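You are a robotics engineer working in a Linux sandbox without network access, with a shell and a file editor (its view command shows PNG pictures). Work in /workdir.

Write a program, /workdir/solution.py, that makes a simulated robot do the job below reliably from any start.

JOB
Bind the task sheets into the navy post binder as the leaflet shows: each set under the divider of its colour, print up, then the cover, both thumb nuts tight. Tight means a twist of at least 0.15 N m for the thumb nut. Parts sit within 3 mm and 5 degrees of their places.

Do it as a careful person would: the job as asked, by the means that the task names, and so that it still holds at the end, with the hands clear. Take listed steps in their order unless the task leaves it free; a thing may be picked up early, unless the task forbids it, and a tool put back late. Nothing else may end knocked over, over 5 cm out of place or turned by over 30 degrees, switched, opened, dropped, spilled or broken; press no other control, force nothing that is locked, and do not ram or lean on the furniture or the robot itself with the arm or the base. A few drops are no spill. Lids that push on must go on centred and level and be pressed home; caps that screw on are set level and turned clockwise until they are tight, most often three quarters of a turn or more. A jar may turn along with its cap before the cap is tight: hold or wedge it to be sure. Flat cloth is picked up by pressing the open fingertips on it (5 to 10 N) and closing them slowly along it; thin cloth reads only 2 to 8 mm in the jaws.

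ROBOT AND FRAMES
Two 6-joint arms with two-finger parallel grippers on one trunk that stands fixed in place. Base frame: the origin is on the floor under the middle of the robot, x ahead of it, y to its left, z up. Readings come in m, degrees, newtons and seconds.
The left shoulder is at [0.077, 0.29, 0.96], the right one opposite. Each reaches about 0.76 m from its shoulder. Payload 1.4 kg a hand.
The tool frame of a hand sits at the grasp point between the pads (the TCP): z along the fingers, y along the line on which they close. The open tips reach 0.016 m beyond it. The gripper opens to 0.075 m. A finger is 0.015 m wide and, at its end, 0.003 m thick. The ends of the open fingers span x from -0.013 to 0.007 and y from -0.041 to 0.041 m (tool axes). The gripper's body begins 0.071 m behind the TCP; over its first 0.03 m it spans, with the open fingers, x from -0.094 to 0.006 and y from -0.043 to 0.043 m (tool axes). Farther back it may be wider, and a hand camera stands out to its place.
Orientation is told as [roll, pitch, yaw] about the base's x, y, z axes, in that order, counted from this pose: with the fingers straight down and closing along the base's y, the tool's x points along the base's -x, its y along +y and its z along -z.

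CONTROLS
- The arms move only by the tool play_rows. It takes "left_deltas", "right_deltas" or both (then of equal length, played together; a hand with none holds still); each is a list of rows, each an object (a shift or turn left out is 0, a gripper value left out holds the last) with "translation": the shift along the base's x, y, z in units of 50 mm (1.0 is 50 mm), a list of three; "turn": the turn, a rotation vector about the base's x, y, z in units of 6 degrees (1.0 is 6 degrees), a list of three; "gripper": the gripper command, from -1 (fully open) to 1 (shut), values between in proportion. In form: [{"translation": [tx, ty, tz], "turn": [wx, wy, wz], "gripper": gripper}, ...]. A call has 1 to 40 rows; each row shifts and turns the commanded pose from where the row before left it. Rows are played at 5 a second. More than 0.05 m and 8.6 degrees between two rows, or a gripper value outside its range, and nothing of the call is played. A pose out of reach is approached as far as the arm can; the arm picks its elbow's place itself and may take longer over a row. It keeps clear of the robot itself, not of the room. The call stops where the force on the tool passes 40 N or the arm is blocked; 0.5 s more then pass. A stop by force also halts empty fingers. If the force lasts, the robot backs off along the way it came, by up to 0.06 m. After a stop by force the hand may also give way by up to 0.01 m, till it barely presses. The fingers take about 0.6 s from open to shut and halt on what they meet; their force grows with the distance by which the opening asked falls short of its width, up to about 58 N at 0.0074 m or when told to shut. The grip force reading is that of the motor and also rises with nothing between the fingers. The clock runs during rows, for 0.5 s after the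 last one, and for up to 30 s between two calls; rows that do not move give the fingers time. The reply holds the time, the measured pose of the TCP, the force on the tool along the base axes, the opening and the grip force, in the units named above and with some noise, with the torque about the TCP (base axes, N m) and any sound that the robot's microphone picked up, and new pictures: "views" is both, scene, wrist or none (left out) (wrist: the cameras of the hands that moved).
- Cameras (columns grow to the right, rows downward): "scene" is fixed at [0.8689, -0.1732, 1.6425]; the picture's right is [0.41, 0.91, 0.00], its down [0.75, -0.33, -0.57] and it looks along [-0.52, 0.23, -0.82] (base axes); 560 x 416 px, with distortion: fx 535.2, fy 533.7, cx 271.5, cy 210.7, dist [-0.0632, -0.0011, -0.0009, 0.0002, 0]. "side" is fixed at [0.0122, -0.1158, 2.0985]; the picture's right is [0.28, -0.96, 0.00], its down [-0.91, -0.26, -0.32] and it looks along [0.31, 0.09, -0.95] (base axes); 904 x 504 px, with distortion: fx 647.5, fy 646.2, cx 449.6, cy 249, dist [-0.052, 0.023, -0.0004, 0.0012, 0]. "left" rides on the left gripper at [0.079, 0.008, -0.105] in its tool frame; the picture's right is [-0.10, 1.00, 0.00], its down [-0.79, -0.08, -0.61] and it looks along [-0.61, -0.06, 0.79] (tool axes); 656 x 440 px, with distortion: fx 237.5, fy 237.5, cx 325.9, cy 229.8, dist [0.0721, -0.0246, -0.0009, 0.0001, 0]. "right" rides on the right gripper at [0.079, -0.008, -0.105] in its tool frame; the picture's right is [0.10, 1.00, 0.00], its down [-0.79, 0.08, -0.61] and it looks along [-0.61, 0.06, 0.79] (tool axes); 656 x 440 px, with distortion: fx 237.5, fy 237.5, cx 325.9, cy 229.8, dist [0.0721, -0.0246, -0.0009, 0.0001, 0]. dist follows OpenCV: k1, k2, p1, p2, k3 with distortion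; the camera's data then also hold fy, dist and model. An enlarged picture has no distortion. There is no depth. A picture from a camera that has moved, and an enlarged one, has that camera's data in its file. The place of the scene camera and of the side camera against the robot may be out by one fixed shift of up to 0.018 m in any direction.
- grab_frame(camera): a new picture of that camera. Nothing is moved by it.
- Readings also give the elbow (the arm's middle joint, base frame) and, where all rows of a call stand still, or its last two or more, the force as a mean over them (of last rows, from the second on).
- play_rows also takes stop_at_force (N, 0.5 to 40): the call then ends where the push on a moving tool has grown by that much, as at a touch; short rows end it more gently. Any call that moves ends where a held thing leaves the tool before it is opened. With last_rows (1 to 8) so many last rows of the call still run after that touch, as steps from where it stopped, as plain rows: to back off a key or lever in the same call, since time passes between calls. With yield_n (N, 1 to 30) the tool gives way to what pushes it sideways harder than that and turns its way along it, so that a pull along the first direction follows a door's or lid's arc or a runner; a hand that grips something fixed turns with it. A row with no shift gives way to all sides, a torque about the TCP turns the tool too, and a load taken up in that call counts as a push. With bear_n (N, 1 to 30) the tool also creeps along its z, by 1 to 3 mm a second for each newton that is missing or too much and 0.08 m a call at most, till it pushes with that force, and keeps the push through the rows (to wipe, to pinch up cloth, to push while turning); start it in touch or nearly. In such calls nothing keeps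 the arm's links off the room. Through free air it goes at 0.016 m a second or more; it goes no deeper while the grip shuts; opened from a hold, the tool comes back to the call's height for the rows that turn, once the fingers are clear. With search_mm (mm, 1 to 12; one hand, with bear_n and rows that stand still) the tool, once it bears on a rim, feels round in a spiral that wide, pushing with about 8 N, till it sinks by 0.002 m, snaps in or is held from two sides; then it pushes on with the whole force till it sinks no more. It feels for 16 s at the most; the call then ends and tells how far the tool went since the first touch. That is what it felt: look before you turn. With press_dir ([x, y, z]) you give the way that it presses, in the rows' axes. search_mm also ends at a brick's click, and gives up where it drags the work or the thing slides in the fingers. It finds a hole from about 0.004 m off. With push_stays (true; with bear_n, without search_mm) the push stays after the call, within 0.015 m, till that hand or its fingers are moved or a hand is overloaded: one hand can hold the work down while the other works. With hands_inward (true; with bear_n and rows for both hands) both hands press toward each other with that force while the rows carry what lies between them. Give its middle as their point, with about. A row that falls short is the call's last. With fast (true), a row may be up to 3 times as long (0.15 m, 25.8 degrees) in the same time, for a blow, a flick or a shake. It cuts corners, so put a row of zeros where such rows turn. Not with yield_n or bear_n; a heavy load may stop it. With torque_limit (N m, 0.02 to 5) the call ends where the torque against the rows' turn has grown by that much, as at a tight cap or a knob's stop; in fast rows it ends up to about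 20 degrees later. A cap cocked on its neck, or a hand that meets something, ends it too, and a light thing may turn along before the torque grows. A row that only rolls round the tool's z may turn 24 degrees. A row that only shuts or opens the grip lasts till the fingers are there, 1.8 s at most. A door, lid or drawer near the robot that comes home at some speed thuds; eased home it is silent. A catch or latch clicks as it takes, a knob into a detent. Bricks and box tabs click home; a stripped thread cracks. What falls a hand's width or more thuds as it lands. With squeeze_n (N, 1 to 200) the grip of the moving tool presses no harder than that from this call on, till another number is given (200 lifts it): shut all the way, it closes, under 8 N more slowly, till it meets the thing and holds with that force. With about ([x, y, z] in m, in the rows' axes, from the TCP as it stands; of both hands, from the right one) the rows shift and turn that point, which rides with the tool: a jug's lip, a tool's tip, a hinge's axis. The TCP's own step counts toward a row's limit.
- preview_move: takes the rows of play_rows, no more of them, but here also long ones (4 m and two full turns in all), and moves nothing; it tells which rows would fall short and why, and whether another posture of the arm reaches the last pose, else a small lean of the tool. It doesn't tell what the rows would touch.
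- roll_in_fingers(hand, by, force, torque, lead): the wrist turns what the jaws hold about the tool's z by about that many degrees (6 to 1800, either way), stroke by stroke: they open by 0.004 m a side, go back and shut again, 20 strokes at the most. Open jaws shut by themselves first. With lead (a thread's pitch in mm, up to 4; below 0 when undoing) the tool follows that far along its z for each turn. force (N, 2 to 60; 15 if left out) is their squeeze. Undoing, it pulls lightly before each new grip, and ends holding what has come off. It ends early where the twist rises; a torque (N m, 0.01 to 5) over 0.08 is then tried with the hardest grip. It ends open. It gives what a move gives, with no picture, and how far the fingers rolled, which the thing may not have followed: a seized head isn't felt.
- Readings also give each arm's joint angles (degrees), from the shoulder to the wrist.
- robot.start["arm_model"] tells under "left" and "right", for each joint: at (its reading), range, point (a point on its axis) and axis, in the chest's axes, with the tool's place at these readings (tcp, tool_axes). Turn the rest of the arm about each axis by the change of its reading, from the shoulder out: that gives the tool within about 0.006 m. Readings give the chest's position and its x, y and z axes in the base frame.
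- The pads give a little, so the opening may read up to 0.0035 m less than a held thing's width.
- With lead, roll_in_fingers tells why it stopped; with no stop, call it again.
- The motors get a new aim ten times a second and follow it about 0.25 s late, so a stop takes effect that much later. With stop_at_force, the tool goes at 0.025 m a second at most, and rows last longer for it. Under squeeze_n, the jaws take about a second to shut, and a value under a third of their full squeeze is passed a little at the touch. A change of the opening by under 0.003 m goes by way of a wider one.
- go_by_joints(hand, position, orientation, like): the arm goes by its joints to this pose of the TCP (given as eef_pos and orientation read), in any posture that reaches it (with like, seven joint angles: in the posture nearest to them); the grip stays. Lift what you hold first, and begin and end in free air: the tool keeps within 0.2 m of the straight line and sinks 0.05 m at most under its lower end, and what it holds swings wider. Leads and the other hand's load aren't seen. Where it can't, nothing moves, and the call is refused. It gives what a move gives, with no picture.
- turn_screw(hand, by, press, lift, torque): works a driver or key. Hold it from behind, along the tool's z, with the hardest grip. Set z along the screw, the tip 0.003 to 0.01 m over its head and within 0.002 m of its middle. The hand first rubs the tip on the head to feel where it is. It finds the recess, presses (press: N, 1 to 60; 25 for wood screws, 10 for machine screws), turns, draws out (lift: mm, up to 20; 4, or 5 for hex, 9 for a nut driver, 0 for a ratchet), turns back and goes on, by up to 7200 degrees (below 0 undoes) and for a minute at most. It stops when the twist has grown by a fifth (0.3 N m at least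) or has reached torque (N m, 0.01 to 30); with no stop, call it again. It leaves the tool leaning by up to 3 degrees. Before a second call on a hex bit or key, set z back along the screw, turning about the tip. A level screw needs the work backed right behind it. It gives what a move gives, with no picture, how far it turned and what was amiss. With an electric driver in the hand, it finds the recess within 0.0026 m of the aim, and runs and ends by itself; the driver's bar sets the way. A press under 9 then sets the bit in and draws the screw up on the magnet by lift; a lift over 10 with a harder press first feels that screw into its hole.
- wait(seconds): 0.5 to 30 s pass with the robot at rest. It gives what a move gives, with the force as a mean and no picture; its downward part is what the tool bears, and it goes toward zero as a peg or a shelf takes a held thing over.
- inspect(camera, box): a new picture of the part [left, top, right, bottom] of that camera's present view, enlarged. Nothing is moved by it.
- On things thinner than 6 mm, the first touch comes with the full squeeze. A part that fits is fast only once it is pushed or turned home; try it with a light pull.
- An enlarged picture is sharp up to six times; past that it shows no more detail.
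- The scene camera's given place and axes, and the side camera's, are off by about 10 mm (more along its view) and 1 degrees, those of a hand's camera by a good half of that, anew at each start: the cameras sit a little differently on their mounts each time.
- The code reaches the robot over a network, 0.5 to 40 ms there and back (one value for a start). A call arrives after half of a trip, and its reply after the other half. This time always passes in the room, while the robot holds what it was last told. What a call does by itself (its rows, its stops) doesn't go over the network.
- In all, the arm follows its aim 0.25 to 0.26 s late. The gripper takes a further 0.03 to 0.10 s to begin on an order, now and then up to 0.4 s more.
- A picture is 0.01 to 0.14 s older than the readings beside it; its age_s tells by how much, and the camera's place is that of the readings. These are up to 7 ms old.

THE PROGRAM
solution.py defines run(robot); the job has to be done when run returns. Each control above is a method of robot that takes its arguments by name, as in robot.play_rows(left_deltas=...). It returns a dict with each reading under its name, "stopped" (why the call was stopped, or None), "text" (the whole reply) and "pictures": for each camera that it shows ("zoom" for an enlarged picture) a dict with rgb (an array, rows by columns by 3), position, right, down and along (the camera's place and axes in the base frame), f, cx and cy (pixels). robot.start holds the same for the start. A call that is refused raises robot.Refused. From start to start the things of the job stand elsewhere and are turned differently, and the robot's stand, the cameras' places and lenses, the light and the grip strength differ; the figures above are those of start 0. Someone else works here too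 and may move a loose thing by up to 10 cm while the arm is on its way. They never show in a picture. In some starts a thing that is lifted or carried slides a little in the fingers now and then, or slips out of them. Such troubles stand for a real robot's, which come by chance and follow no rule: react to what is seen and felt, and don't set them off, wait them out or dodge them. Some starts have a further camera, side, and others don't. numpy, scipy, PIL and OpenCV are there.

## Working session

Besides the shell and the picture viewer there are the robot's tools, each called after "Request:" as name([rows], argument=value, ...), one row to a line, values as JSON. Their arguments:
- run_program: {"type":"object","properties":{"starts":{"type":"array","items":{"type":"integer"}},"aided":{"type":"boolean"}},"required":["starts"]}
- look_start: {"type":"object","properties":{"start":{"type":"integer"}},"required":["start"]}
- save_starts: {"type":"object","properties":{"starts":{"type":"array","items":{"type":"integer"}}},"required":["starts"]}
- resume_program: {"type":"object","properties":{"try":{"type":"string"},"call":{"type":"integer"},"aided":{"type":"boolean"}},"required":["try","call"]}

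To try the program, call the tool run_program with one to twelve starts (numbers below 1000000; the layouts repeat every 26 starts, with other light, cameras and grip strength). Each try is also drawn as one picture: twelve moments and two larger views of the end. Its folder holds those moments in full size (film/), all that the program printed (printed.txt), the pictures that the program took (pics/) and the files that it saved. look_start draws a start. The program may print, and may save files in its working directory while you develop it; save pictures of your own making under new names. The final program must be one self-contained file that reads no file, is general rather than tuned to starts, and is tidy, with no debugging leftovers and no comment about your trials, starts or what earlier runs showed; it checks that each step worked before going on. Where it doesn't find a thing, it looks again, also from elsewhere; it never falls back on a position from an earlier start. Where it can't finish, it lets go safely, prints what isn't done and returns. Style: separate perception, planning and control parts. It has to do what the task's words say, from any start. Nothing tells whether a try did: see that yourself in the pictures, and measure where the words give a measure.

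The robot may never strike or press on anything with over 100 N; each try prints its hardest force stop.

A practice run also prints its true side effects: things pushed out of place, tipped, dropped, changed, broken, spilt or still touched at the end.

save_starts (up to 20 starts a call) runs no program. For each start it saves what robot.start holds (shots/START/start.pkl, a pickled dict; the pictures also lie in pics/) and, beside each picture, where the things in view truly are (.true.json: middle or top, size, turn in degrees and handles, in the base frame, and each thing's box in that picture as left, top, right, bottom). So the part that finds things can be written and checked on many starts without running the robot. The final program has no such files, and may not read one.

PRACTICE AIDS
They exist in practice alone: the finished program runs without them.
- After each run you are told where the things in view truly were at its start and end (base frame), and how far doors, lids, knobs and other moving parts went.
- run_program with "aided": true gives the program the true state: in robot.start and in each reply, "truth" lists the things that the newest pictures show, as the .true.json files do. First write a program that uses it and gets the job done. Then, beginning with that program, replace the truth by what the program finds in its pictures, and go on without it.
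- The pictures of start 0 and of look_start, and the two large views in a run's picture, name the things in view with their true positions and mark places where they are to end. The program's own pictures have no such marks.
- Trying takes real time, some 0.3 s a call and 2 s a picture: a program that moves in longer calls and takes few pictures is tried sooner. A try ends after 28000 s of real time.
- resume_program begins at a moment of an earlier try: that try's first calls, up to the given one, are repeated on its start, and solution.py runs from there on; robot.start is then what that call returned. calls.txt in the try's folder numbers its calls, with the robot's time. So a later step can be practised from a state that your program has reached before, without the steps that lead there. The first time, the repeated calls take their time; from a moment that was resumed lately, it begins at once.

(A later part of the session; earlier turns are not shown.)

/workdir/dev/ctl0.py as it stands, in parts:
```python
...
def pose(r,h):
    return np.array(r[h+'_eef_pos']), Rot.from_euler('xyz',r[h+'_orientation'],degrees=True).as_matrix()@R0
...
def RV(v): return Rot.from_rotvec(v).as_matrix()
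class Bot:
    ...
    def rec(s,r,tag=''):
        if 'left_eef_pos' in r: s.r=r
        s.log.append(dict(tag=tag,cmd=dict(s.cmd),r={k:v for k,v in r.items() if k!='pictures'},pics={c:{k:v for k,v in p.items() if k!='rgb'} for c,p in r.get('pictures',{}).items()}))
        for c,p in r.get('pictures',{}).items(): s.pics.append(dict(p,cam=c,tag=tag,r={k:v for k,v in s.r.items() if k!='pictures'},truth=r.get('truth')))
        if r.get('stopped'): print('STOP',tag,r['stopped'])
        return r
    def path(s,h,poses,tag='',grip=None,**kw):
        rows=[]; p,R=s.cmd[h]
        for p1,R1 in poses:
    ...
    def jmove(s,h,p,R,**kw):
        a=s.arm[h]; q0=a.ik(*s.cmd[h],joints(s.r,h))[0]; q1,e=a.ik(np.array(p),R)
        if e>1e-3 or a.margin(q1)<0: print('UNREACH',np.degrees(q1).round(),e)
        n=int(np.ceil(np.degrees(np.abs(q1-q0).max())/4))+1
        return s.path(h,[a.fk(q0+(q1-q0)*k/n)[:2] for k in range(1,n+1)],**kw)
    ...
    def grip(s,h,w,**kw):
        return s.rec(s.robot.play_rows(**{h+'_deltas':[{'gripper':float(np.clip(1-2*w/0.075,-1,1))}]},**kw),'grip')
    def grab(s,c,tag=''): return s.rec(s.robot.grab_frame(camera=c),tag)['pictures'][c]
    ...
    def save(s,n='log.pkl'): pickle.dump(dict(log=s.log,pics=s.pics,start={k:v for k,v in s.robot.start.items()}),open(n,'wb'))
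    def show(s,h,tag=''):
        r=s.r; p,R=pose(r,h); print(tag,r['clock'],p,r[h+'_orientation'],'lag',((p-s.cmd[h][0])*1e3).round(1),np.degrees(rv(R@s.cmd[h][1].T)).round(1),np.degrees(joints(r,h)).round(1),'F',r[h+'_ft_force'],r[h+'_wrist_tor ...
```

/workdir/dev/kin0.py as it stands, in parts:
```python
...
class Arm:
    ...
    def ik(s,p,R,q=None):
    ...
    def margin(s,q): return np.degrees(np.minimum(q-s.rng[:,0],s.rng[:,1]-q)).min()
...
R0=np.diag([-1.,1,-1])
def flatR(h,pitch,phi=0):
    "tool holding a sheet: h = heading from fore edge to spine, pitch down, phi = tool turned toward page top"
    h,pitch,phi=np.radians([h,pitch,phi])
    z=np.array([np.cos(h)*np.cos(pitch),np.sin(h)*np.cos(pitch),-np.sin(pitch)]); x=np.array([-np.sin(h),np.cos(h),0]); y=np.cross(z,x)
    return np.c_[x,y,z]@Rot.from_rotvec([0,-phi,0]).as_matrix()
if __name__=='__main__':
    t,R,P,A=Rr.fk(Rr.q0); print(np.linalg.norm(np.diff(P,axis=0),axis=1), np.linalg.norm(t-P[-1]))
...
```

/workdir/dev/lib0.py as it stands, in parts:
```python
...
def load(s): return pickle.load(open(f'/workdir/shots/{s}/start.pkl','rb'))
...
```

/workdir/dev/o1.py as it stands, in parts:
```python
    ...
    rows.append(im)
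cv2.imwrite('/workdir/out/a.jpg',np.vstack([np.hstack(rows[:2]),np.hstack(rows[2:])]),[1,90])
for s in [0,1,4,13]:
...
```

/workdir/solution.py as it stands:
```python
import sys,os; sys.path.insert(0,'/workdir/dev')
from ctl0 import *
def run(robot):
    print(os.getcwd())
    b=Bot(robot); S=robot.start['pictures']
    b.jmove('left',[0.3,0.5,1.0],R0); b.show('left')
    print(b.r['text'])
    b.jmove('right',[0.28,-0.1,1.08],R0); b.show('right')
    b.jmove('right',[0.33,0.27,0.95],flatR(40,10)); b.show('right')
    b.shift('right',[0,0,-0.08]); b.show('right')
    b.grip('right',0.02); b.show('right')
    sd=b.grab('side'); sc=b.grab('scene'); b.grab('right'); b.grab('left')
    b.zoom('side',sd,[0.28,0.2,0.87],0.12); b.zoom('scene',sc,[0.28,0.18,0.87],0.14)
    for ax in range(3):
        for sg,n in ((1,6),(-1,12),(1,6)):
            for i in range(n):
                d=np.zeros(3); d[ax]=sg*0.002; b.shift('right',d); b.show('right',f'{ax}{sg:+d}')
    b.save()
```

View /workdir/runs/004_start2/film.png

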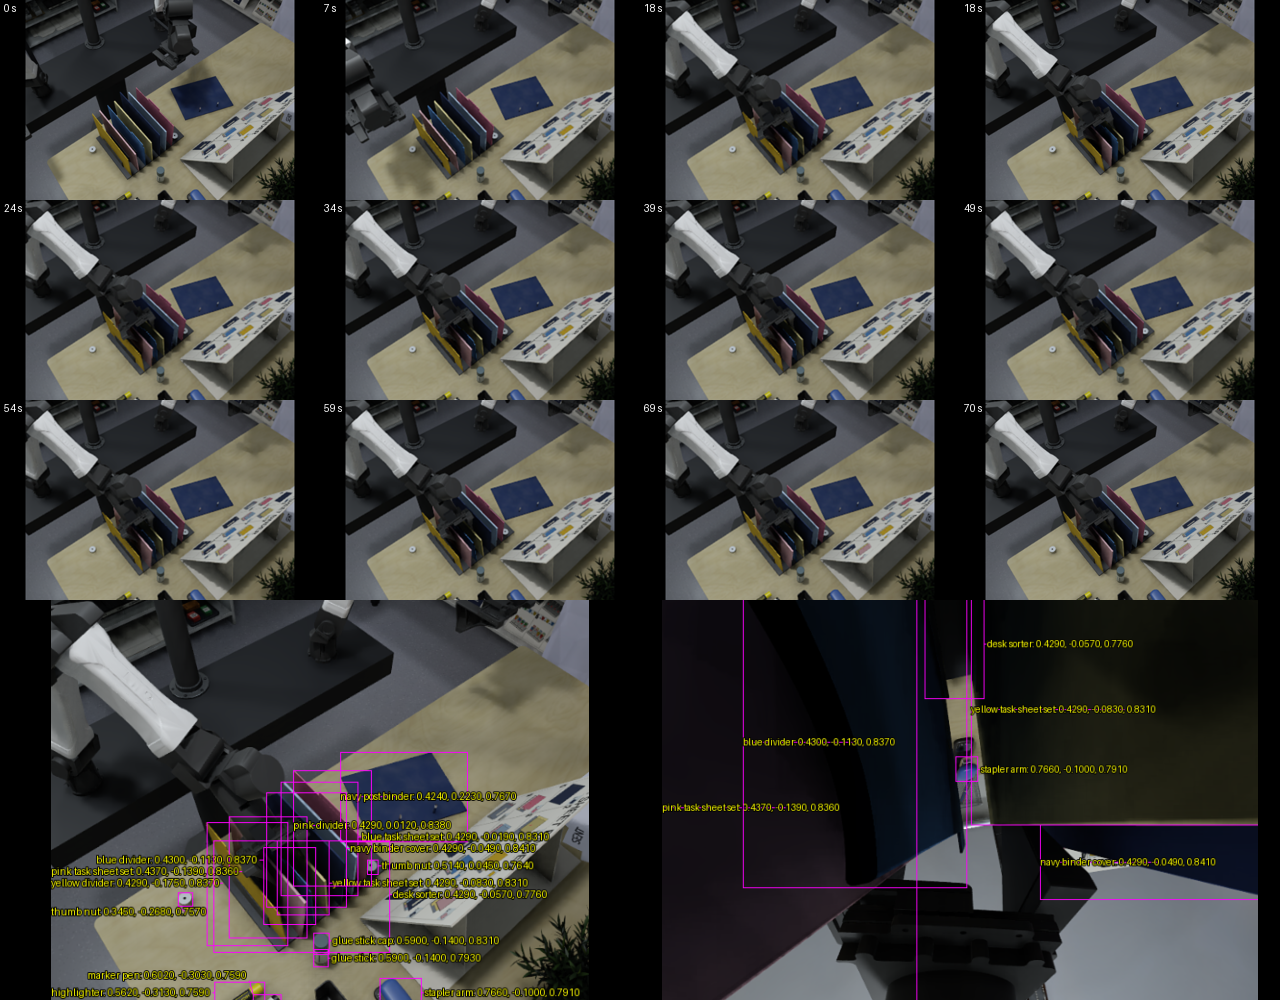

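```bash
cd /workdir; python3 - <<'E'
s=open('dev/ctl0.py').read()
s=s.replace("print('UNREACH',np.degrees(q1).round(),e)","raise RuntimeError(f'UNREACH {np.degrees(q1).round()} {e}')")
s=s.replace("""tag)
        return r
    def shift""","""tag)
        if r.get('stopped') and 'commanded pose is now' in r['stopped']: s.cmd[h]=pose(r,h)
        if np.linalg.norm(pose(r,h)[0]-s.cmd[h][0])>0.03: s.show(h); s.save(); raise RuntimeError('short '+r['text'])
        return r
    def shift""")
s+="\ndef tiltR(t,yaw=0): return RV([0,0,np.radians(yaw)])@R0@RV([0,-np.radians(t),0])\n"
open('dev/ctl0.py','w').write(s)
s=open('solution.py').read()
s=s.replace("b.jmove('right',[0.28,-0.1,1.08],R0); b.show('right')","b.jmove('right',[0.36,-0.4,1.12],tiltR(45));b.jmove('right',[0.36,-0.05,1.14],tiltR(45)); b.show('right');b.jmove('right',[0.33,0.2,1.1],flatR(40,10))")
s=s.replace("    print(b.r['text'])\n","")
open('solution.py','w').write(s)
E
```

```text
(no output)
```

Request:
run_program(starts=[2])

```text
start 2: the program ran to its end; ended at 74 s after 85 calls; force stops 0; side effects: none; picture: runs/005_start2/film.png
truly, at the start (base frame, m): navy post binder middle [0.424, 0.223, 0.767], turned 160.0 degrees; yellow task sheet set middle [0.413, -0.12, 0.83], turned -75.0 degrees; yellow divider middle [0.414, -0.212, 0.837], turned 90.0 degrees; pink task sheet set middle [0.413, -0.182, 0.83], turned -75.0 degrees; pink divider middle [0.413, -0.026, 0.837], turned 90.0 degrees; blue task sheet set middle [0.413, -0.058, 0.83], turned -75.0 degrees; blue divider middle [0.413, -0.15, 0.837], turned 90.0 degrees; navy binder cover middle [0.413, -0.089, 0.841], turned -76.0 degrees; thumb nut middle [0.497, 0.005, 0.763], turned -168.0 degrees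; thumb nut middle [0.345, -0.268, 0.757], turned 48.0 degrees; desk sorter middle [0.413, -0.097, 0.776], turned -90.0 degrees; binder leaflet middle [0.672, 0.172, 0.883], turned -90.0 degrees; highlighter cap middle [0.559, -0.361, 0.759], turned 178.0 degrees; glue stick cap middle [0.59, -0.14, 0.831], turned -90.0 degrees; highlighter middle [0.562, -0.313, 0.759], turned 177.0 degrees; glue stick middle [0.59, -0.14, 0.793], turned -90.0 degrees
truly, at the end (base frame, m): navy post binder middle [0.424, 0.223, 0.767], turned 160.0 degrees; yellow task sheet set middle [0.413, -0.12, 0.83], turned -75.0 degrees; yellow divider middle [0.414, -0.212, 0.837], turned 90.0 degrees; pink task sheet set middle [0.413, -0.182, 0.83], turned -75.0 degrees; pink divider middle [0.413, -0.026, 0.837], turned 90.0 degrees; blue task sheet set middle [0.413, -0.058, 0.83], turned -75.0 degrees; blue divider middle [0.413, -0.15, 0.837], turned 90.0 degrees; navy binder cover middle [0.413, -0.089, 0.841], turned -76.0 degrees; thumb nut middle [0.497, 0.005, 0.763], turned -168.0 degrees; thumb nut middle [0.345, -0.268, 0.757], turned 48.0 degrees; binder leaflet middle [0.672, 0.172, 0.883], turned -90.0 degrees; desk sorter middle [0.413, -0.097, 0.776], turned -90.0 degrees
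8 0.1
2-1 64.7 [0.3307 0.2704 0.8723] [79.8, -0.2, -50.0] lag [0.7 0.4 0.3] [-0.3  0.  -0. ] [ 68.1  54.5 100.5 -53.5 117.6  95.2] F [0.1, -1.7, 3.1] [-0.1, 0.05, 0.03] 0.0198 0.2
2-1 65.4 [0.33   0.2706 0.8703] [79.7, -0.3, -49.9] lag [0.  0.6 0.3] [-0.4  0.   0.1] [ 68.2  54.7 100.5 -53.7 117.6  95.2] F [-0.6, -2.3, 2.5] [-0.11, 0.02, 0.05] 0.0198 0.1
2-1 66.1 [0.3306 0.2699 0.8686] [79.8, -0.3, -50.0] lag [ 0.6 -0.1  0.6] [-0.4 -0.  -0. ] [ 68.1  55.  100.5 -54.  117.6  95.2] F [-1.2, -1.7, 2.5] [-0.09, 0.05, 0.02] 0.0198 0.1
2-1 66.8 [0.3309 0.2695 0.8662] [79.8, -0.3, -50.0] lag [ 0.9 -0.5  0.2] [-0.4 -0.  -0. ] [ 68.   55.4 100.6 -54.4 117.6  95.2] F [-0.6, -1.9, 3.2] [-0.1, 0.04, -0.02] 0.0198 0.0
2-1 67.5 [0.3308 0.2695 0.8636] [79.7, -0.3, -50.0] lag [ 0.8 -0.5 -0.4] [-0.4  0.  -0. ] [ 68.1  55.8 100.4 -54.5 117.6  95.2] F [-2.5, -5.5, 4.5] [0.01, -0.04, -0.04] 0.0198 0.1
2-1 68.3 [0.331  0.2701 0.8614] [79.7, -0.3, -50.0] lag [ 1.   0.1 -0.6] [-0.4  0.  -0. ] [ 68.   56.3 100.1 -54.7 117.6  95.2] F [-1.9, -4.2, 3.2] [-0.02, 0.01, -0.01] 0.0198 0.0
2-1 69.0 [0.3303 0.2701 0.8595] [79.8, -0.3, -50.0] lag [ 0.3  0.1 -0.5] [-0.4 -0.  -0. ] [ 68.1  56.6 100.1 -55.2 117.6  95.2] F [-1.7, -1.7, 3.3] [-0.09, 0.04, 0.02] 0.0198 0.1
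2-1 69.7 [0.3311 0.2697 0.8579] [79.8, -0.3, -50.0] lag [ 1.1 -0.3 -0.1] [-0.4 -0.  -0. ] [ 68.   56.8 100.1 -55.4 117.6  95.2] F [-2.1, -3.8, 4.1] [-0.09, 0.04, -0.01] 0.0198 0.1
2+1 70.4 [0.3316 0.2703 0.8592] [79.9, -0.2, -50.0] lag [ 1.6  0.3 -0.8] [-0.2 -0.1 -0. ] [ 68.   56.8 100.  -55.4 117.6  95.2] F [-0.8, -3.2, 1.0] [0.03, 0.01, -0.02] 0.0198 0.0
2+1 71.2 [0.3314 0.2703 0.8597] [80.0, -0.2, -50.0] lag [ 1.4  0.3 -2.3] [-0.2 -0.1 -0. ] [ 68.   56.7 100.  -55.4 117.6  95.2] F [0.9, 3.7, -3.1] [-0.01, 0.05, -0.01] 0.0198 0.0
2+1 71.9 [0.3313 0.2703 0.8617] [80.1, -0.1, -50.0] lag [ 1.3  0.3 -2.3] [-0.  -0.1  0. ] [ 68.   56.5 100.1 -55.3 117.6  95.2] F [1.5, 3.5, -3.3] [0.06, -0.01, 0.04] 0.0198 0.1
2+1 72.6 [0.3304 0.2698 0.8638] [80.1, -0.1, -50.0] lag [ 0.4 -0.2 -2.2] [-0.  -0.1  0. ] [ 68.1  56.1 100.4 -55.3 117.6  95.2] F [2.1, 3.6, -4.6] [0.06, -0.04, 0.03] 0.0198 0.0
2+1 73.3 [0.3304 0.27   0.866 ] [80.2, 0.0, -50.0] lag [ 0.4  0.  -2. ] [ 0.1 -0.2 -0. ] [ 68.1  55.8 100.5 -55.1 117.6  95.2] F [1.9, 3.7, -5.2] [0.07, -0.03, 0.0] 0.0198 0.0
2+1 74.0 [0.3302 0.2707 0.8688] [80.2, 0.0, -49.9] lag [ 0.2  0.7 -1.2] [ 0.1 -0.2  0.1] [ 68.1  55.4 100.5 -54.8 117.6  95.2] F [1.0, 4.5, -4.8] [0.06, -0.05, 0.06] 0.0198 0.0
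```

```bash
cd /workdir; head -55 runs/005_start2/printed.txt | sed 's/  */ /g' | awk 'NR<6 || NR%2==0' | cut -c1-200; cat > dev/sheet.py <<'E'
import sys,pickle,cv2,numpy as np
def montage(ims,cols,out,gain=1.0,w=None):
    if w: ims=[cv2.resize(i,None,fx=w/i.shape[1],fy=w/i.shape[1],interpolation=cv2.INTER_AREA) for i in ims]
    H=max(i.shape[0] for i in ims);W=max(i.shape[1] for i in ims)
    rows=-(-len(ims)//cols); c=np.zeros((rows*H,cols*W,3),np.uint8)
    for k,i in enumerate(ims): c[k//cols*H:k//cols*H+i.shape[0],k%cols*W:k%cols*W+i.shape[1]]=i
    if gain!=1: c=(255*(c/255.)**(1/gain)).astype(np.uint8)
    cv2.imwrite(out,c,[1,90])
if __name__=='__main__':
    d=pickle.load(open(f'/workdir/runs/{sys.argv[1]}/log.pkl','rb'))
    idx=eval(sys.argv[2]) if len(sys.argv)>2 else range(len(d['pics']))
    ims=[]
    for i in idx:
        p=d['pics'][i]; im=p['rgb'][...,::-1].copy(); cv2.putText(im,f"{i} {p['cam']} {p['tag']}",(4,16),0,0.55,(0,255,255),1); ims.append(im)
    montage(ims,int(sys.argv[3]) if len(sys.argv)>3 else 2,'/workdir/out/a.jpg',float(sys.argv[4]) if len(sys.argv)>4 else 1.4,int(sys.argv[5]) if len(sys.argv)>5 else None)
E
python3 dev/sheet.py 005_start2 "[0,2,4,5]" 2 1.6
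```

```text
/workdir/runs/005_start2
 4.2 [0.3 0.4994 1.0008] [0.3, 0.2, 0.3] lag [ 0. -0.6 0.8] [0.3 0.2 0.3] [-34.9 16.8 80.5 82.6 90.3 -34.6] F [3.1, 2.1, -0.1] [0.08, -0.04, 0.02] 0.075 0.0
 11.9 [ 0.3585 -0.0486 1.1407] [0.4, -44.9, 0.0] lag [-1.5 1.4 0.7] [0.3 0.1 0.3] [ 49.7 11.6 60.4 74.9 122.3 39.7] F [-1.2, -3.5, -2.7] [0.02, 0.1, 0.07] 0.075 0.1
 19.5 [0.3304 0.2694 0.9474] [79.7, -0.4, -49.9] lag [ 0.4 -0.6 -2.6] [-0.5 -0. 0.1] [ 68.1 42.6 101.1 -42. 117.6 95.1] F [-1.7, -4.3, 3.1] [-0.15, 0.04, 0.03] 0.075 0.0
 20.9 [0.3297 0.2721 0.8692] [79.6, -0.4, -50.0] lag [-0.3 2.1 -0.8] [-0.6 0. -0. ] [ 68.3 55. 100. -53.3 117.8 95.1] F [-0.7, -4.8, 4.2] [-0.14, 0.03, 0.09] 0.075 0.0
 22.0 [0.3311 0.2715 0.8696] [79.9, -0.2, -50.0] lag [ 1.1 1.5 -0.4] [-0.2 -0.1 -0. ] [ 68.1 55.2 100.1 -53.9 117.7 95.2] F [-0.4, -0.5, 1.8] [-0.05, 0.02, 0.02] 0.0198 0.1
0+1 23.6 [0.3346 0.2712 0.8712] [80.1, -0.1, -50.2] lag [0.6 1.2 1.2] [-0. -0.1 -0.2] [ 67.8 55.2 99.8 -53.9 117.5 95.1] F [-1.9, -3.1, 1.1] [0.02, 0.0, -0.05] 0.0198 0.0
0+1 25.0 [0.3381 0.2712 0.8719] [80.3, 0.1, -50.3] lag [0.1 1.2 1.9] [ 0.3 -0.2 -0.3] [ 67.4 55.4 99.4 -53.9 117.2 95.1] F [-1.8, -4.9, 2.8] [0.06, 0.0, -0.05] 0.0198 0.0
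0+1 26.4 [0.3417 0.2705 0.8723] [80.4, 0.2, -50.3] lag [-0.3 0.5 2.3] [ 0.4 -0.2 -0.3] [ 67. 55.5 99.2 -53.9 116.8 95.1] F [-2.1, -4.2, 2.7] [0.03, 0.0, -0.07] 0.0198 0.0
0-1 27.9 [0.3383 0.2704 0.8703] [80.1, 0.0, -50.1] lag [0.3 0.4 0.3] [ 0.1 -0.1 -0.1] [ 67.3 55.4 99.6 -53.9 116.9 95.1] F [1.0, 1.4, -1.5] [0.03, -0.02, -0.02] 0.0198 0.1
0-1 29.3 [0.3332 0.2704 0.867 ] [79.7, -0.2, -49.8] lag [-0.8 0.4 -3. ] [-0.3 0.1 0.2] [ 67.7 55.4 100.1 -53.8 117.1 95.1] F [2.6, 3.4, -2.0] [-0.04, 0.01, 0.04] 0.0198 0.0
0-1 30.8 [0.3297 0.2698 0.8662] [79.5, -0.4, -49.7] lag [-0.3 -0.2 -3.8] [-0.6 0.1 0.3] [ 68.1 55.2 100.6 -53.9 117.4 95.2] F [2.0, 3.6, -4.5] [-0.06, -0.01, 0.03] 0.0198 0.1
0-1 32.2 [0.3264 0.2702 0.8658] [79.4, -0.5, -49.8] lag [ 0.4 0.2 -4.2] [-0.8 0.1 0.2] [ 68.5 55.1 100.9 -54. 117.8 95.2] F [2.3, 4.2, -3.5] [-0.08, 0.03, 0.04] 0.0198 0.0
0-1 33.6 [0.3224 0.2699 0.8657] [79.4, -0.6, -49.8] lag [ 0.4 -0.1 -4.3] [-0.8 0.1 0.2] [ 69. 54.8 101.4 -54.2 118.3 95.2] F [2.5, 4.8, -4.0] [-0.09, 0.02, 0.08] 0.0198 0.0
0-1 35.1 [0.3183 0.2695 0.8661] [79.5, -0.6, -49.8] lag [ 0.3 -0.5 -3.9] [-0.8 -0. 0.2] [ 69.4 54.5 102. -54.5 118.7 95.2] F [2.0, 3.9, -4.0] [-0.13, -0.02, 0.03] 0.0198 0.1
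0+1 36.5 [0.3225 0.2694 0.8678] [79.7, -0.5, -50.0] lag [ 0.5 -0.6 -2.2] [-0.6 -0.1 -0. ] [ 69. 54.6 101.7 -54.5 118.6 95.2] F [-1.1, -0.8, -0.1] [-0.06, -0.03, -0.03] 0.0198 0.0
0+1 38.0 [0.3276 0.2691 0.8709] [80.1, -0.2, -50.3] lag [ 1.6 -0.9 0.9] [-0.1 -0.2 -0.3] [ 68.5 54.6 101.2 -54.6 118.3 95.2] F [-2.0, -3.1, 1.9] [0.02, -0.01, -0.02] 0.0198 0.0
0+1 39.4 [0.3315 0.2705 0.8732] [80.5, 0.1, -50.3] lag [1.5 0.5 3.2] [ 0.4 -0.3 -0.3] [ 68.1 54.9 100.5 -54.6 118. 95.2] F [-2.0, -4.4, 2.6] [0.05, -0.02, -0.02] 0.0198 0.1
1+1 40.9 [0.3315 0.2749 0.8722] [80.4, 0.0, -50.2] lag [1.5 0.9 2.2] [ 0.3 -0.3 -0.2] [ 68.3 55.5 99.2 -53.8 118. 95.2] F [-1.9, -5.3, 2.8] [0.05, -0.02, -0.01] 0.0198 0.1
1+1 42.3 [0.3309 0.2795 0.8722] [80.4, 0.0, -50.0] lag [0.9 1.5 2.2] [ 0.3 -0.3 -0. ] [ 68.5 56. 97.8 -53. 118. 95.2] F [-1.4, -6.1, 3.5] [0.07, -0.06, 0.0] 0.0198 0.0
1+1 43.7 [0.3308 0.2832 0.8725] [80.4, 0.0, -49.9] lag [0.8 1.2 2.5] [ 0.3 -0.3 0.1] [ 68.6 56.5 96.8 -52.4 118.1 95.2] F [-1.5, -4.7, 2.9] [0.08, 0.03, 0.03] 0.0198 0.2
1-1 45.2 [0.3302 0.2785 0.8662] [79.6, -0.4, -50.0] lag [ 0.2 0.5 -3.8] [-0.6 0. -0. ] [ 68.5 56.3 97.9 -52.4 118.1 95.2] F [2.8, 4.2, -3.6] [-0.09, 0.04, 0.02] 0.0198 0.1
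1-1 46.6 [0.3298 0.2742 0.8657] [79.5, -0.5, -50.1] lag [-0.2 0.2 -4.3] [-0.7 0.1 -0.1] [ 68.4 55.8 99.2 -53.1 118. 95.2] F [1.7, 4.5, -4.1] [-0.08, 0.02, -0.02] 0.0198 0.1
1-1 48.1 [0.3294 0.27 0.8656] [79.5, -0.5, -50.2] lag [-0.6 0. -4.4] [-0.7 0.1 -0.2] [ 68.3 55.2 100.5 -53.8 118. 95.2] F [2.1, 4.5, -3.8] [-0.09, 0.01, -0.02] 0.0198 0.0
1-1 49.5 [0.3295 0.2656 0.8658] [79.5, -0.5, -50.3] lag [-0.5 -0.4 -4.2] [-0.7 0.1 -0.3] [ 68.1 54.7 101.8 -54.6 117.9 95.2] F [1.1, 4.3, -4.2] [-0.08, 0.01, -0.04] 0.0198 0.0
1-1 51.0 [0.3296 0.2623 0.8666] [79.6, -0.4, -50.3] lag [-0.4 0.3 -3.4] [-0.6 0.1 -0.3] [ 67.9 54.3 102.7 -55.1 117.8 95.2] F [2.2, 6.3, -5.3] [-0.13, 0.06, -0.01] 0.0198 0.1
1-1 52.4 [0.3298 0.2583 0.8655] [79.5, -0.4, -50.3] lag [-0.2 0.3 -4.5] [-0.6 0.1 -0.3] [ 67.7 53.9 103.8 -55.8 117.6 95.2] F [1.4, 4.3, -3.0] [-0.02, 0.0, -0.06] 0.0198 0.0
1+1 53.8 [0.3306 0.2622 0.8708] [80.2, 0.0, -50.2] lag [0.6 0.2 0.8] [ 0.1 -0.2 -0.2] [ 67.8 54. 102.9 -55.8 117.6 95.2] F [-1.7, -4.0, 2.8] [0.11, 0.01, -0.08] 0.0198 0.0
1+1 55.3 [0.3302 0.266 0.8725] [80.4, 0.1, -50.1] lag [0.2 0. 2.5] [ 0.3 -0.2 -0.1] [ 68. 54.3 102. -55.5 117.6 95.2] F [-1.6, -4.2, 2.3] [0.02, -0.05, -0.02] 0.0198 0.2
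1+1 56.7 [0.3306 0.2707 0.8731] [80.4, 0.1, -50.0] lag [0.6 0.7 3.1] [ 0.3 -0.2 -0. ] [ 68.1 54.8 100.6 -54.5 117.6 95.2] F [-2.5, -6.6, 4.2] [0.07, -0.01, 0.06] 0.0198 0.1
```

View /workdir/out/a.jpg

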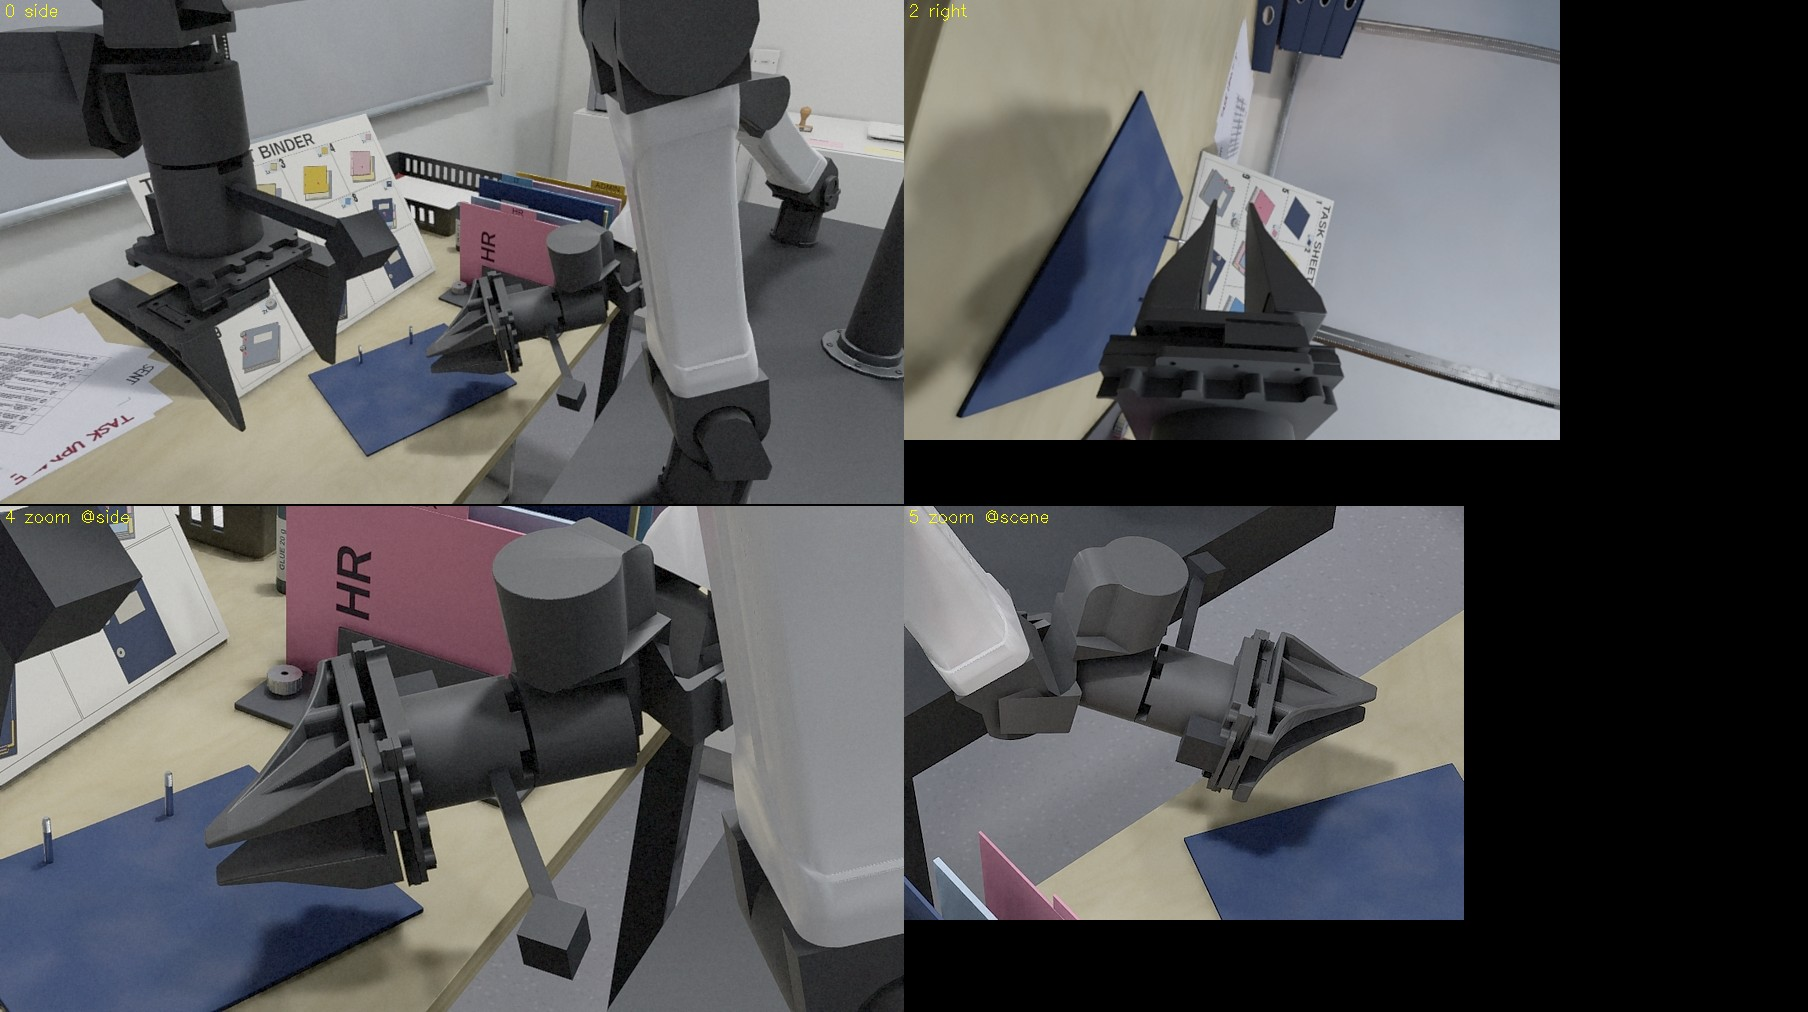

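```bash
cd /workdir; cat > solution.py <<'E'
import sys,os; sys.path.insert(0,'/workdir/dev')
from ctl0 import *
def run(robot):
    b=Bot(robot); rng=np.random.default_rng(1)
    for c,p in robot.start['pictures'].items(): b.pics.append(dict(p,cam=c,tag='start',r={k:v for k,v in robot.start.items() if k!='pictures'}))
    def ok(h,p,R):
        a=b.arm[h]; q,e=a.ik(np.array(p),R); return e<1e-3 and a.margin(q)>4
    for h,sg in (('left',1),('right',-1)):
        p,R=b.cmd[h]; b.jmove(h,[0.33,p[1],1.06],tiltR(25))
    b.jmove('right',[0.3,-0.5,1.06],tiltR(25))
    for h in ('left','right'):
        n=0
        while n<16:
            p=[rng.uniform(0.26,0.42),rng.uniform(0.0,0.5) if h=='left' else rng.uniform(-0.35,0.15),rng.uniform(1.02,1.12)]
            R=RV([np.radians(rng.uniform(-25,25)),0,0])@tiltR(rng.uniform(-5,35),rng.uniform(-60,60))
            if not ok(h,p,R): continue
            try: b.jmove(h,p,R)
            except RuntimeError as e: print('short'); b.cmd[h]=pose(b.r,h); continue
            b.grab(h,f'{h}{n}'); n+=1
        if h=='left': b.jmove('left',[0.3,0.55,1.06],tiltR(25))
    b.jmove('right',[0.33,0.2,1.1],flatR(40,10))
    for p,hh,pt,ph in (([0.33,0.27,0.95],40,10,0),([0.33,0.27,0.86],40,10,0),([0.33,0.22,0.86],60,5,30),([0.36,0.3,0.85],70,8,30)):
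        b.jmove('right',p,flatR(hh,pt,ph)); b.grab('right','flat')
    b.shift('right',[0,0,0.1])
    for w in (0.075,0.04,0.0):
        b.grip('right',w); b.grab('right',f'g{w}'); b.rec(robot.inspect(camera='right',box=[200,150,460,330]),f'g{w}')
    b.save()
E
```

```text
(no output)
```

Request:
run_program(starts=[2,7,13])

```text
start 2: the program ran to its end; ended at 152 s after 87 calls; force stops 0; side effects: none; picture: runs/006_start2/film.png
truly, at the start (base frame, m): navy post binder middle [0.424, 0.223, 0.767], turned 160.0 degrees; yellow task sheet set middle [0.413, -0.12, 0.83], turned -75.0 degrees; yellow divider middle [0.414, -0.212, 0.837], turned 90.0 degrees; pink task sheet set middle [0.413, -0.182, 0.83], turned -75.0 degrees; pink divider middle [0.413, -0.026, 0.837], turned 90.0 degrees; blue task sheet set middle [0.413, -0.058, 0.83], turned -75.0 degrees; blue divider middle [0.413, -0.15, 0.837], turned 90.0 degrees; navy binder cover middle [0.413, -0.089, 0.841], turned -76.0 degrees; thumb nut middle [0.497, 0.005, 0.763], turned -168.0 degrees; thumb nut middle [0.345, -0.268, 0.757], turned 48.0 degrees; desk sorter middle [0.413, -0.097, 0.776], turned -90.0 degrees; binder leaflet middle [0.672, 0.172, 0.883], turned -90.0 degrees; highlighter cap middle [0.559, -0.361, 0.759], turned 178.0 degrees; glue stick cap middle [0.59, -0.14, 0.831], turned -90.0 degrees; highlighter middle [0.562, -0.313, 0.759], turned 177.0 degrees; glue stick middle [0.59, -0.14, 0.793], turned -90.0 degrees
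truly, at the end (base frame, m): navy post binder middle [0.424, 0.223, 0.767], turned 160.0 degrees; yellow task sheet set middle [0.413, -0.12, 0.83], turned -75.0 degrees; yellow divider middle [0.414, -0.212, 0.837], turned 90.0 degrees; pink task sheet set middle [0.413, -0.182, 0.83], turned -75.0 degrees; pink divider middle [0.413, -0.026, 0.837], turned 90.0 degrees; blue task sheet set middle [0.413, -0.058, 0.83], turned -75.0 degrees; blue divider middle [0.413, -0.15, 0.837], turned 90.0 degrees; navy binder cover middle [0.413, -0.089, 0.841], turned -76.0 degrees; thumb nut middle [0.497, 0.005, 0.763], turned -168.0 degrees; thumb nut middle [0.345, -0.268, 0.757], turned 48.0 degrees; binder leaflet middle [0.672, 0.172, 0.883], turned -90.0 degrees

start 7: the program ran to its end; ended at 153 s after 87 calls; force stops 0; side effects: none; picture: runs/006_start7/film.png
truly, at the start (base frame, m): navy post binder middle [0.379, 0.25, 0.767], turned 66.0 degrees; yellow task sheet set middle [0.372, -0.129, 0.83], turned -90.0 degrees; yellow divider middle [0.373, -0.221, 0.837], turned 90.0 degrees; pink task sheet set middle [0.373, -0.191, 0.83], turned -90.0 degrees; pink divider middle [0.372, -0.035, 0.837], turned 90.0 degrees; blue task sheet set middle [0.372, -0.067, 0.83], turned -90.0 degrees; blue divider middle [0.372, -0.159, 0.837], turned 90.0 degrees; navy binder cover middle [0.372, -0.098, 0.841], turned -90.0 degrees; thumb nut middle [0.458, 0.08, 0.757], turned 65.0 degrees; thumb nut middle [0.227, 0.092, 0.757], turned 112.0 degrees; binder leaflet middle [0.63, 0.155, 0.883], turned -90.0 degrees; highlighter cap middle [0.51, -0.361, 0.759], turned 178.0 degrees; highlighter middle [0.512, -0.313, 0.759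], turned 177.0 degrees; marker pen cap middle [0.554, -0.351, 0.759], turned 2.0 degrees; desk sorter middle [0.372, -0.106, 0.776], turned -90.0 degrees; marker pen middle [0.552, -0.303, 0.759], turned 3.0 degrees
truly, at the end (base frame, m): navy post binder middle [0.379, 0.25, 0.767], turned 66.0 degrees; yellow task sheet set middle [0.372, -0.129, 0.83], turned -90.0 degrees; yellow divider middle [0.373, -0.221, 0.837], turned 90.0 degrees; pink task sheet set middle [0.373, -0.191, 0.83], turned -90.0 degrees; pink divider middle [0.372, -0.035, 0.837], turned 90.0 degrees; blue task sheet set middle [0.372, -0.067, 0.83], turned -90.0 degrees; blue divider middle [0.372, -0.159, 0.837], turned 90.0 degrees; navy binder cover middle [0.372, -0.098, 0.841], turned -90.0 degrees; thumb nut middle [0.458, 0.08, 0.757], turned 65.0 degrees; thumb nut middle [0.227, 0.092, 0.757], turned 112.0 degrees; binder leaflet middle [0.63, 0.155, 0.883], turned -90.0 degrees

start 13: the program ran to its end; ended at 151 s after 87 calls; force stops 0; side effects: none; picture: runs/006_start13/film.png
truly, at the start (base frame, m): navy post binder middle [0.435, 0.371, 0.767], turned 163.0 degrees; yellow task sheet set middle [0.442, -0.008, 0.83], turned -93.0 degrees; yellow divider middle [0.445, -0.1, 0.837], turned 91.0 degrees; pink task sheet set middle [0.444, -0.07, 0.83], turned -93.0 degrees; pink divider middle [0.44, 0.086, 0.837], turned 91.0 degrees; blue task sheet set middle [0.441, 0.054, 0.83], turned -93.0 degrees; blue divider middle [0.443, -0.038, 0.837], turned 91.0 degrees; navy binder cover middle [0.442, 0.023, 0.841], turned -92.0 degrees; thumb nut middle [0.417, 0.145, 0.763], turned 177.0 degrees; thumb nut middle [0.347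, 0.192, 0.757], turned -15.0 degrees; desk sorter middle [0.442, 0.015, 0.776], turned -89.0 degrees; highlighter cap middle [0.56, -0.261, 0.759], turned 178.0 degrees; binder leaflet middle [0.68, 0.255, 0.883], turned -90.0 degrees; highlighter middle [0.562, -0.213, 0.759], turned 177.0 degrees; marker pen cap middle [0.604, -0.251, 0.759], turned 2.0 degrees; glue stick cap middle [0.59, -0.04, 0.831], turned -90.0 degrees
truly, at the end (base frame, m): navy post binder middle [0.435, 0.371, 0.767], turned 163.0 degrees; yellow task sheet set middle [0.442, -0.008, 0.83], turned -93.0 degrees; yellow divider middle [0.445, -0.1, 0.837], turned 91.0 degrees; pink task sheet set middle [0.444, -0.07, 0.83], turned -93.0 degrees; pink divider middle [0.44, 0.086, 0.837], turned 91.0 degrees; blue task sheet set middle [0.441, 0.054, 0.83], turned -93.0 degrees; blue divider middle [0.443, -0.038, 0.837], turned 91.0 degrees; navy binder cover middle [0.442, 0.023, 0.841], turned -92.0 degrees; thumb nut middle [0.417, 0.145, 0.763], turned 177.0 degrees; thumb nut middle [0.347, 0.192, 0.757], turned -15.0 degrees; binder leaflet middle [0.68, 0.255, 0.883], turned -90.0 degrees; desk sorter middle [0.442, 0.015, 0.776], turned -89.0 degrees; glue stick cap middle [0.59, -0.04, 0.831], turned -90.0 degrees
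```

```bash
cd /workdir; cat runs/006_start*/printed.txt; python3 dev/sheet.py 006_start13 "[4,7,10,13,20,23,26,29,32,41,43,45]" 3 1.3 560
```

```text
(no output)
```

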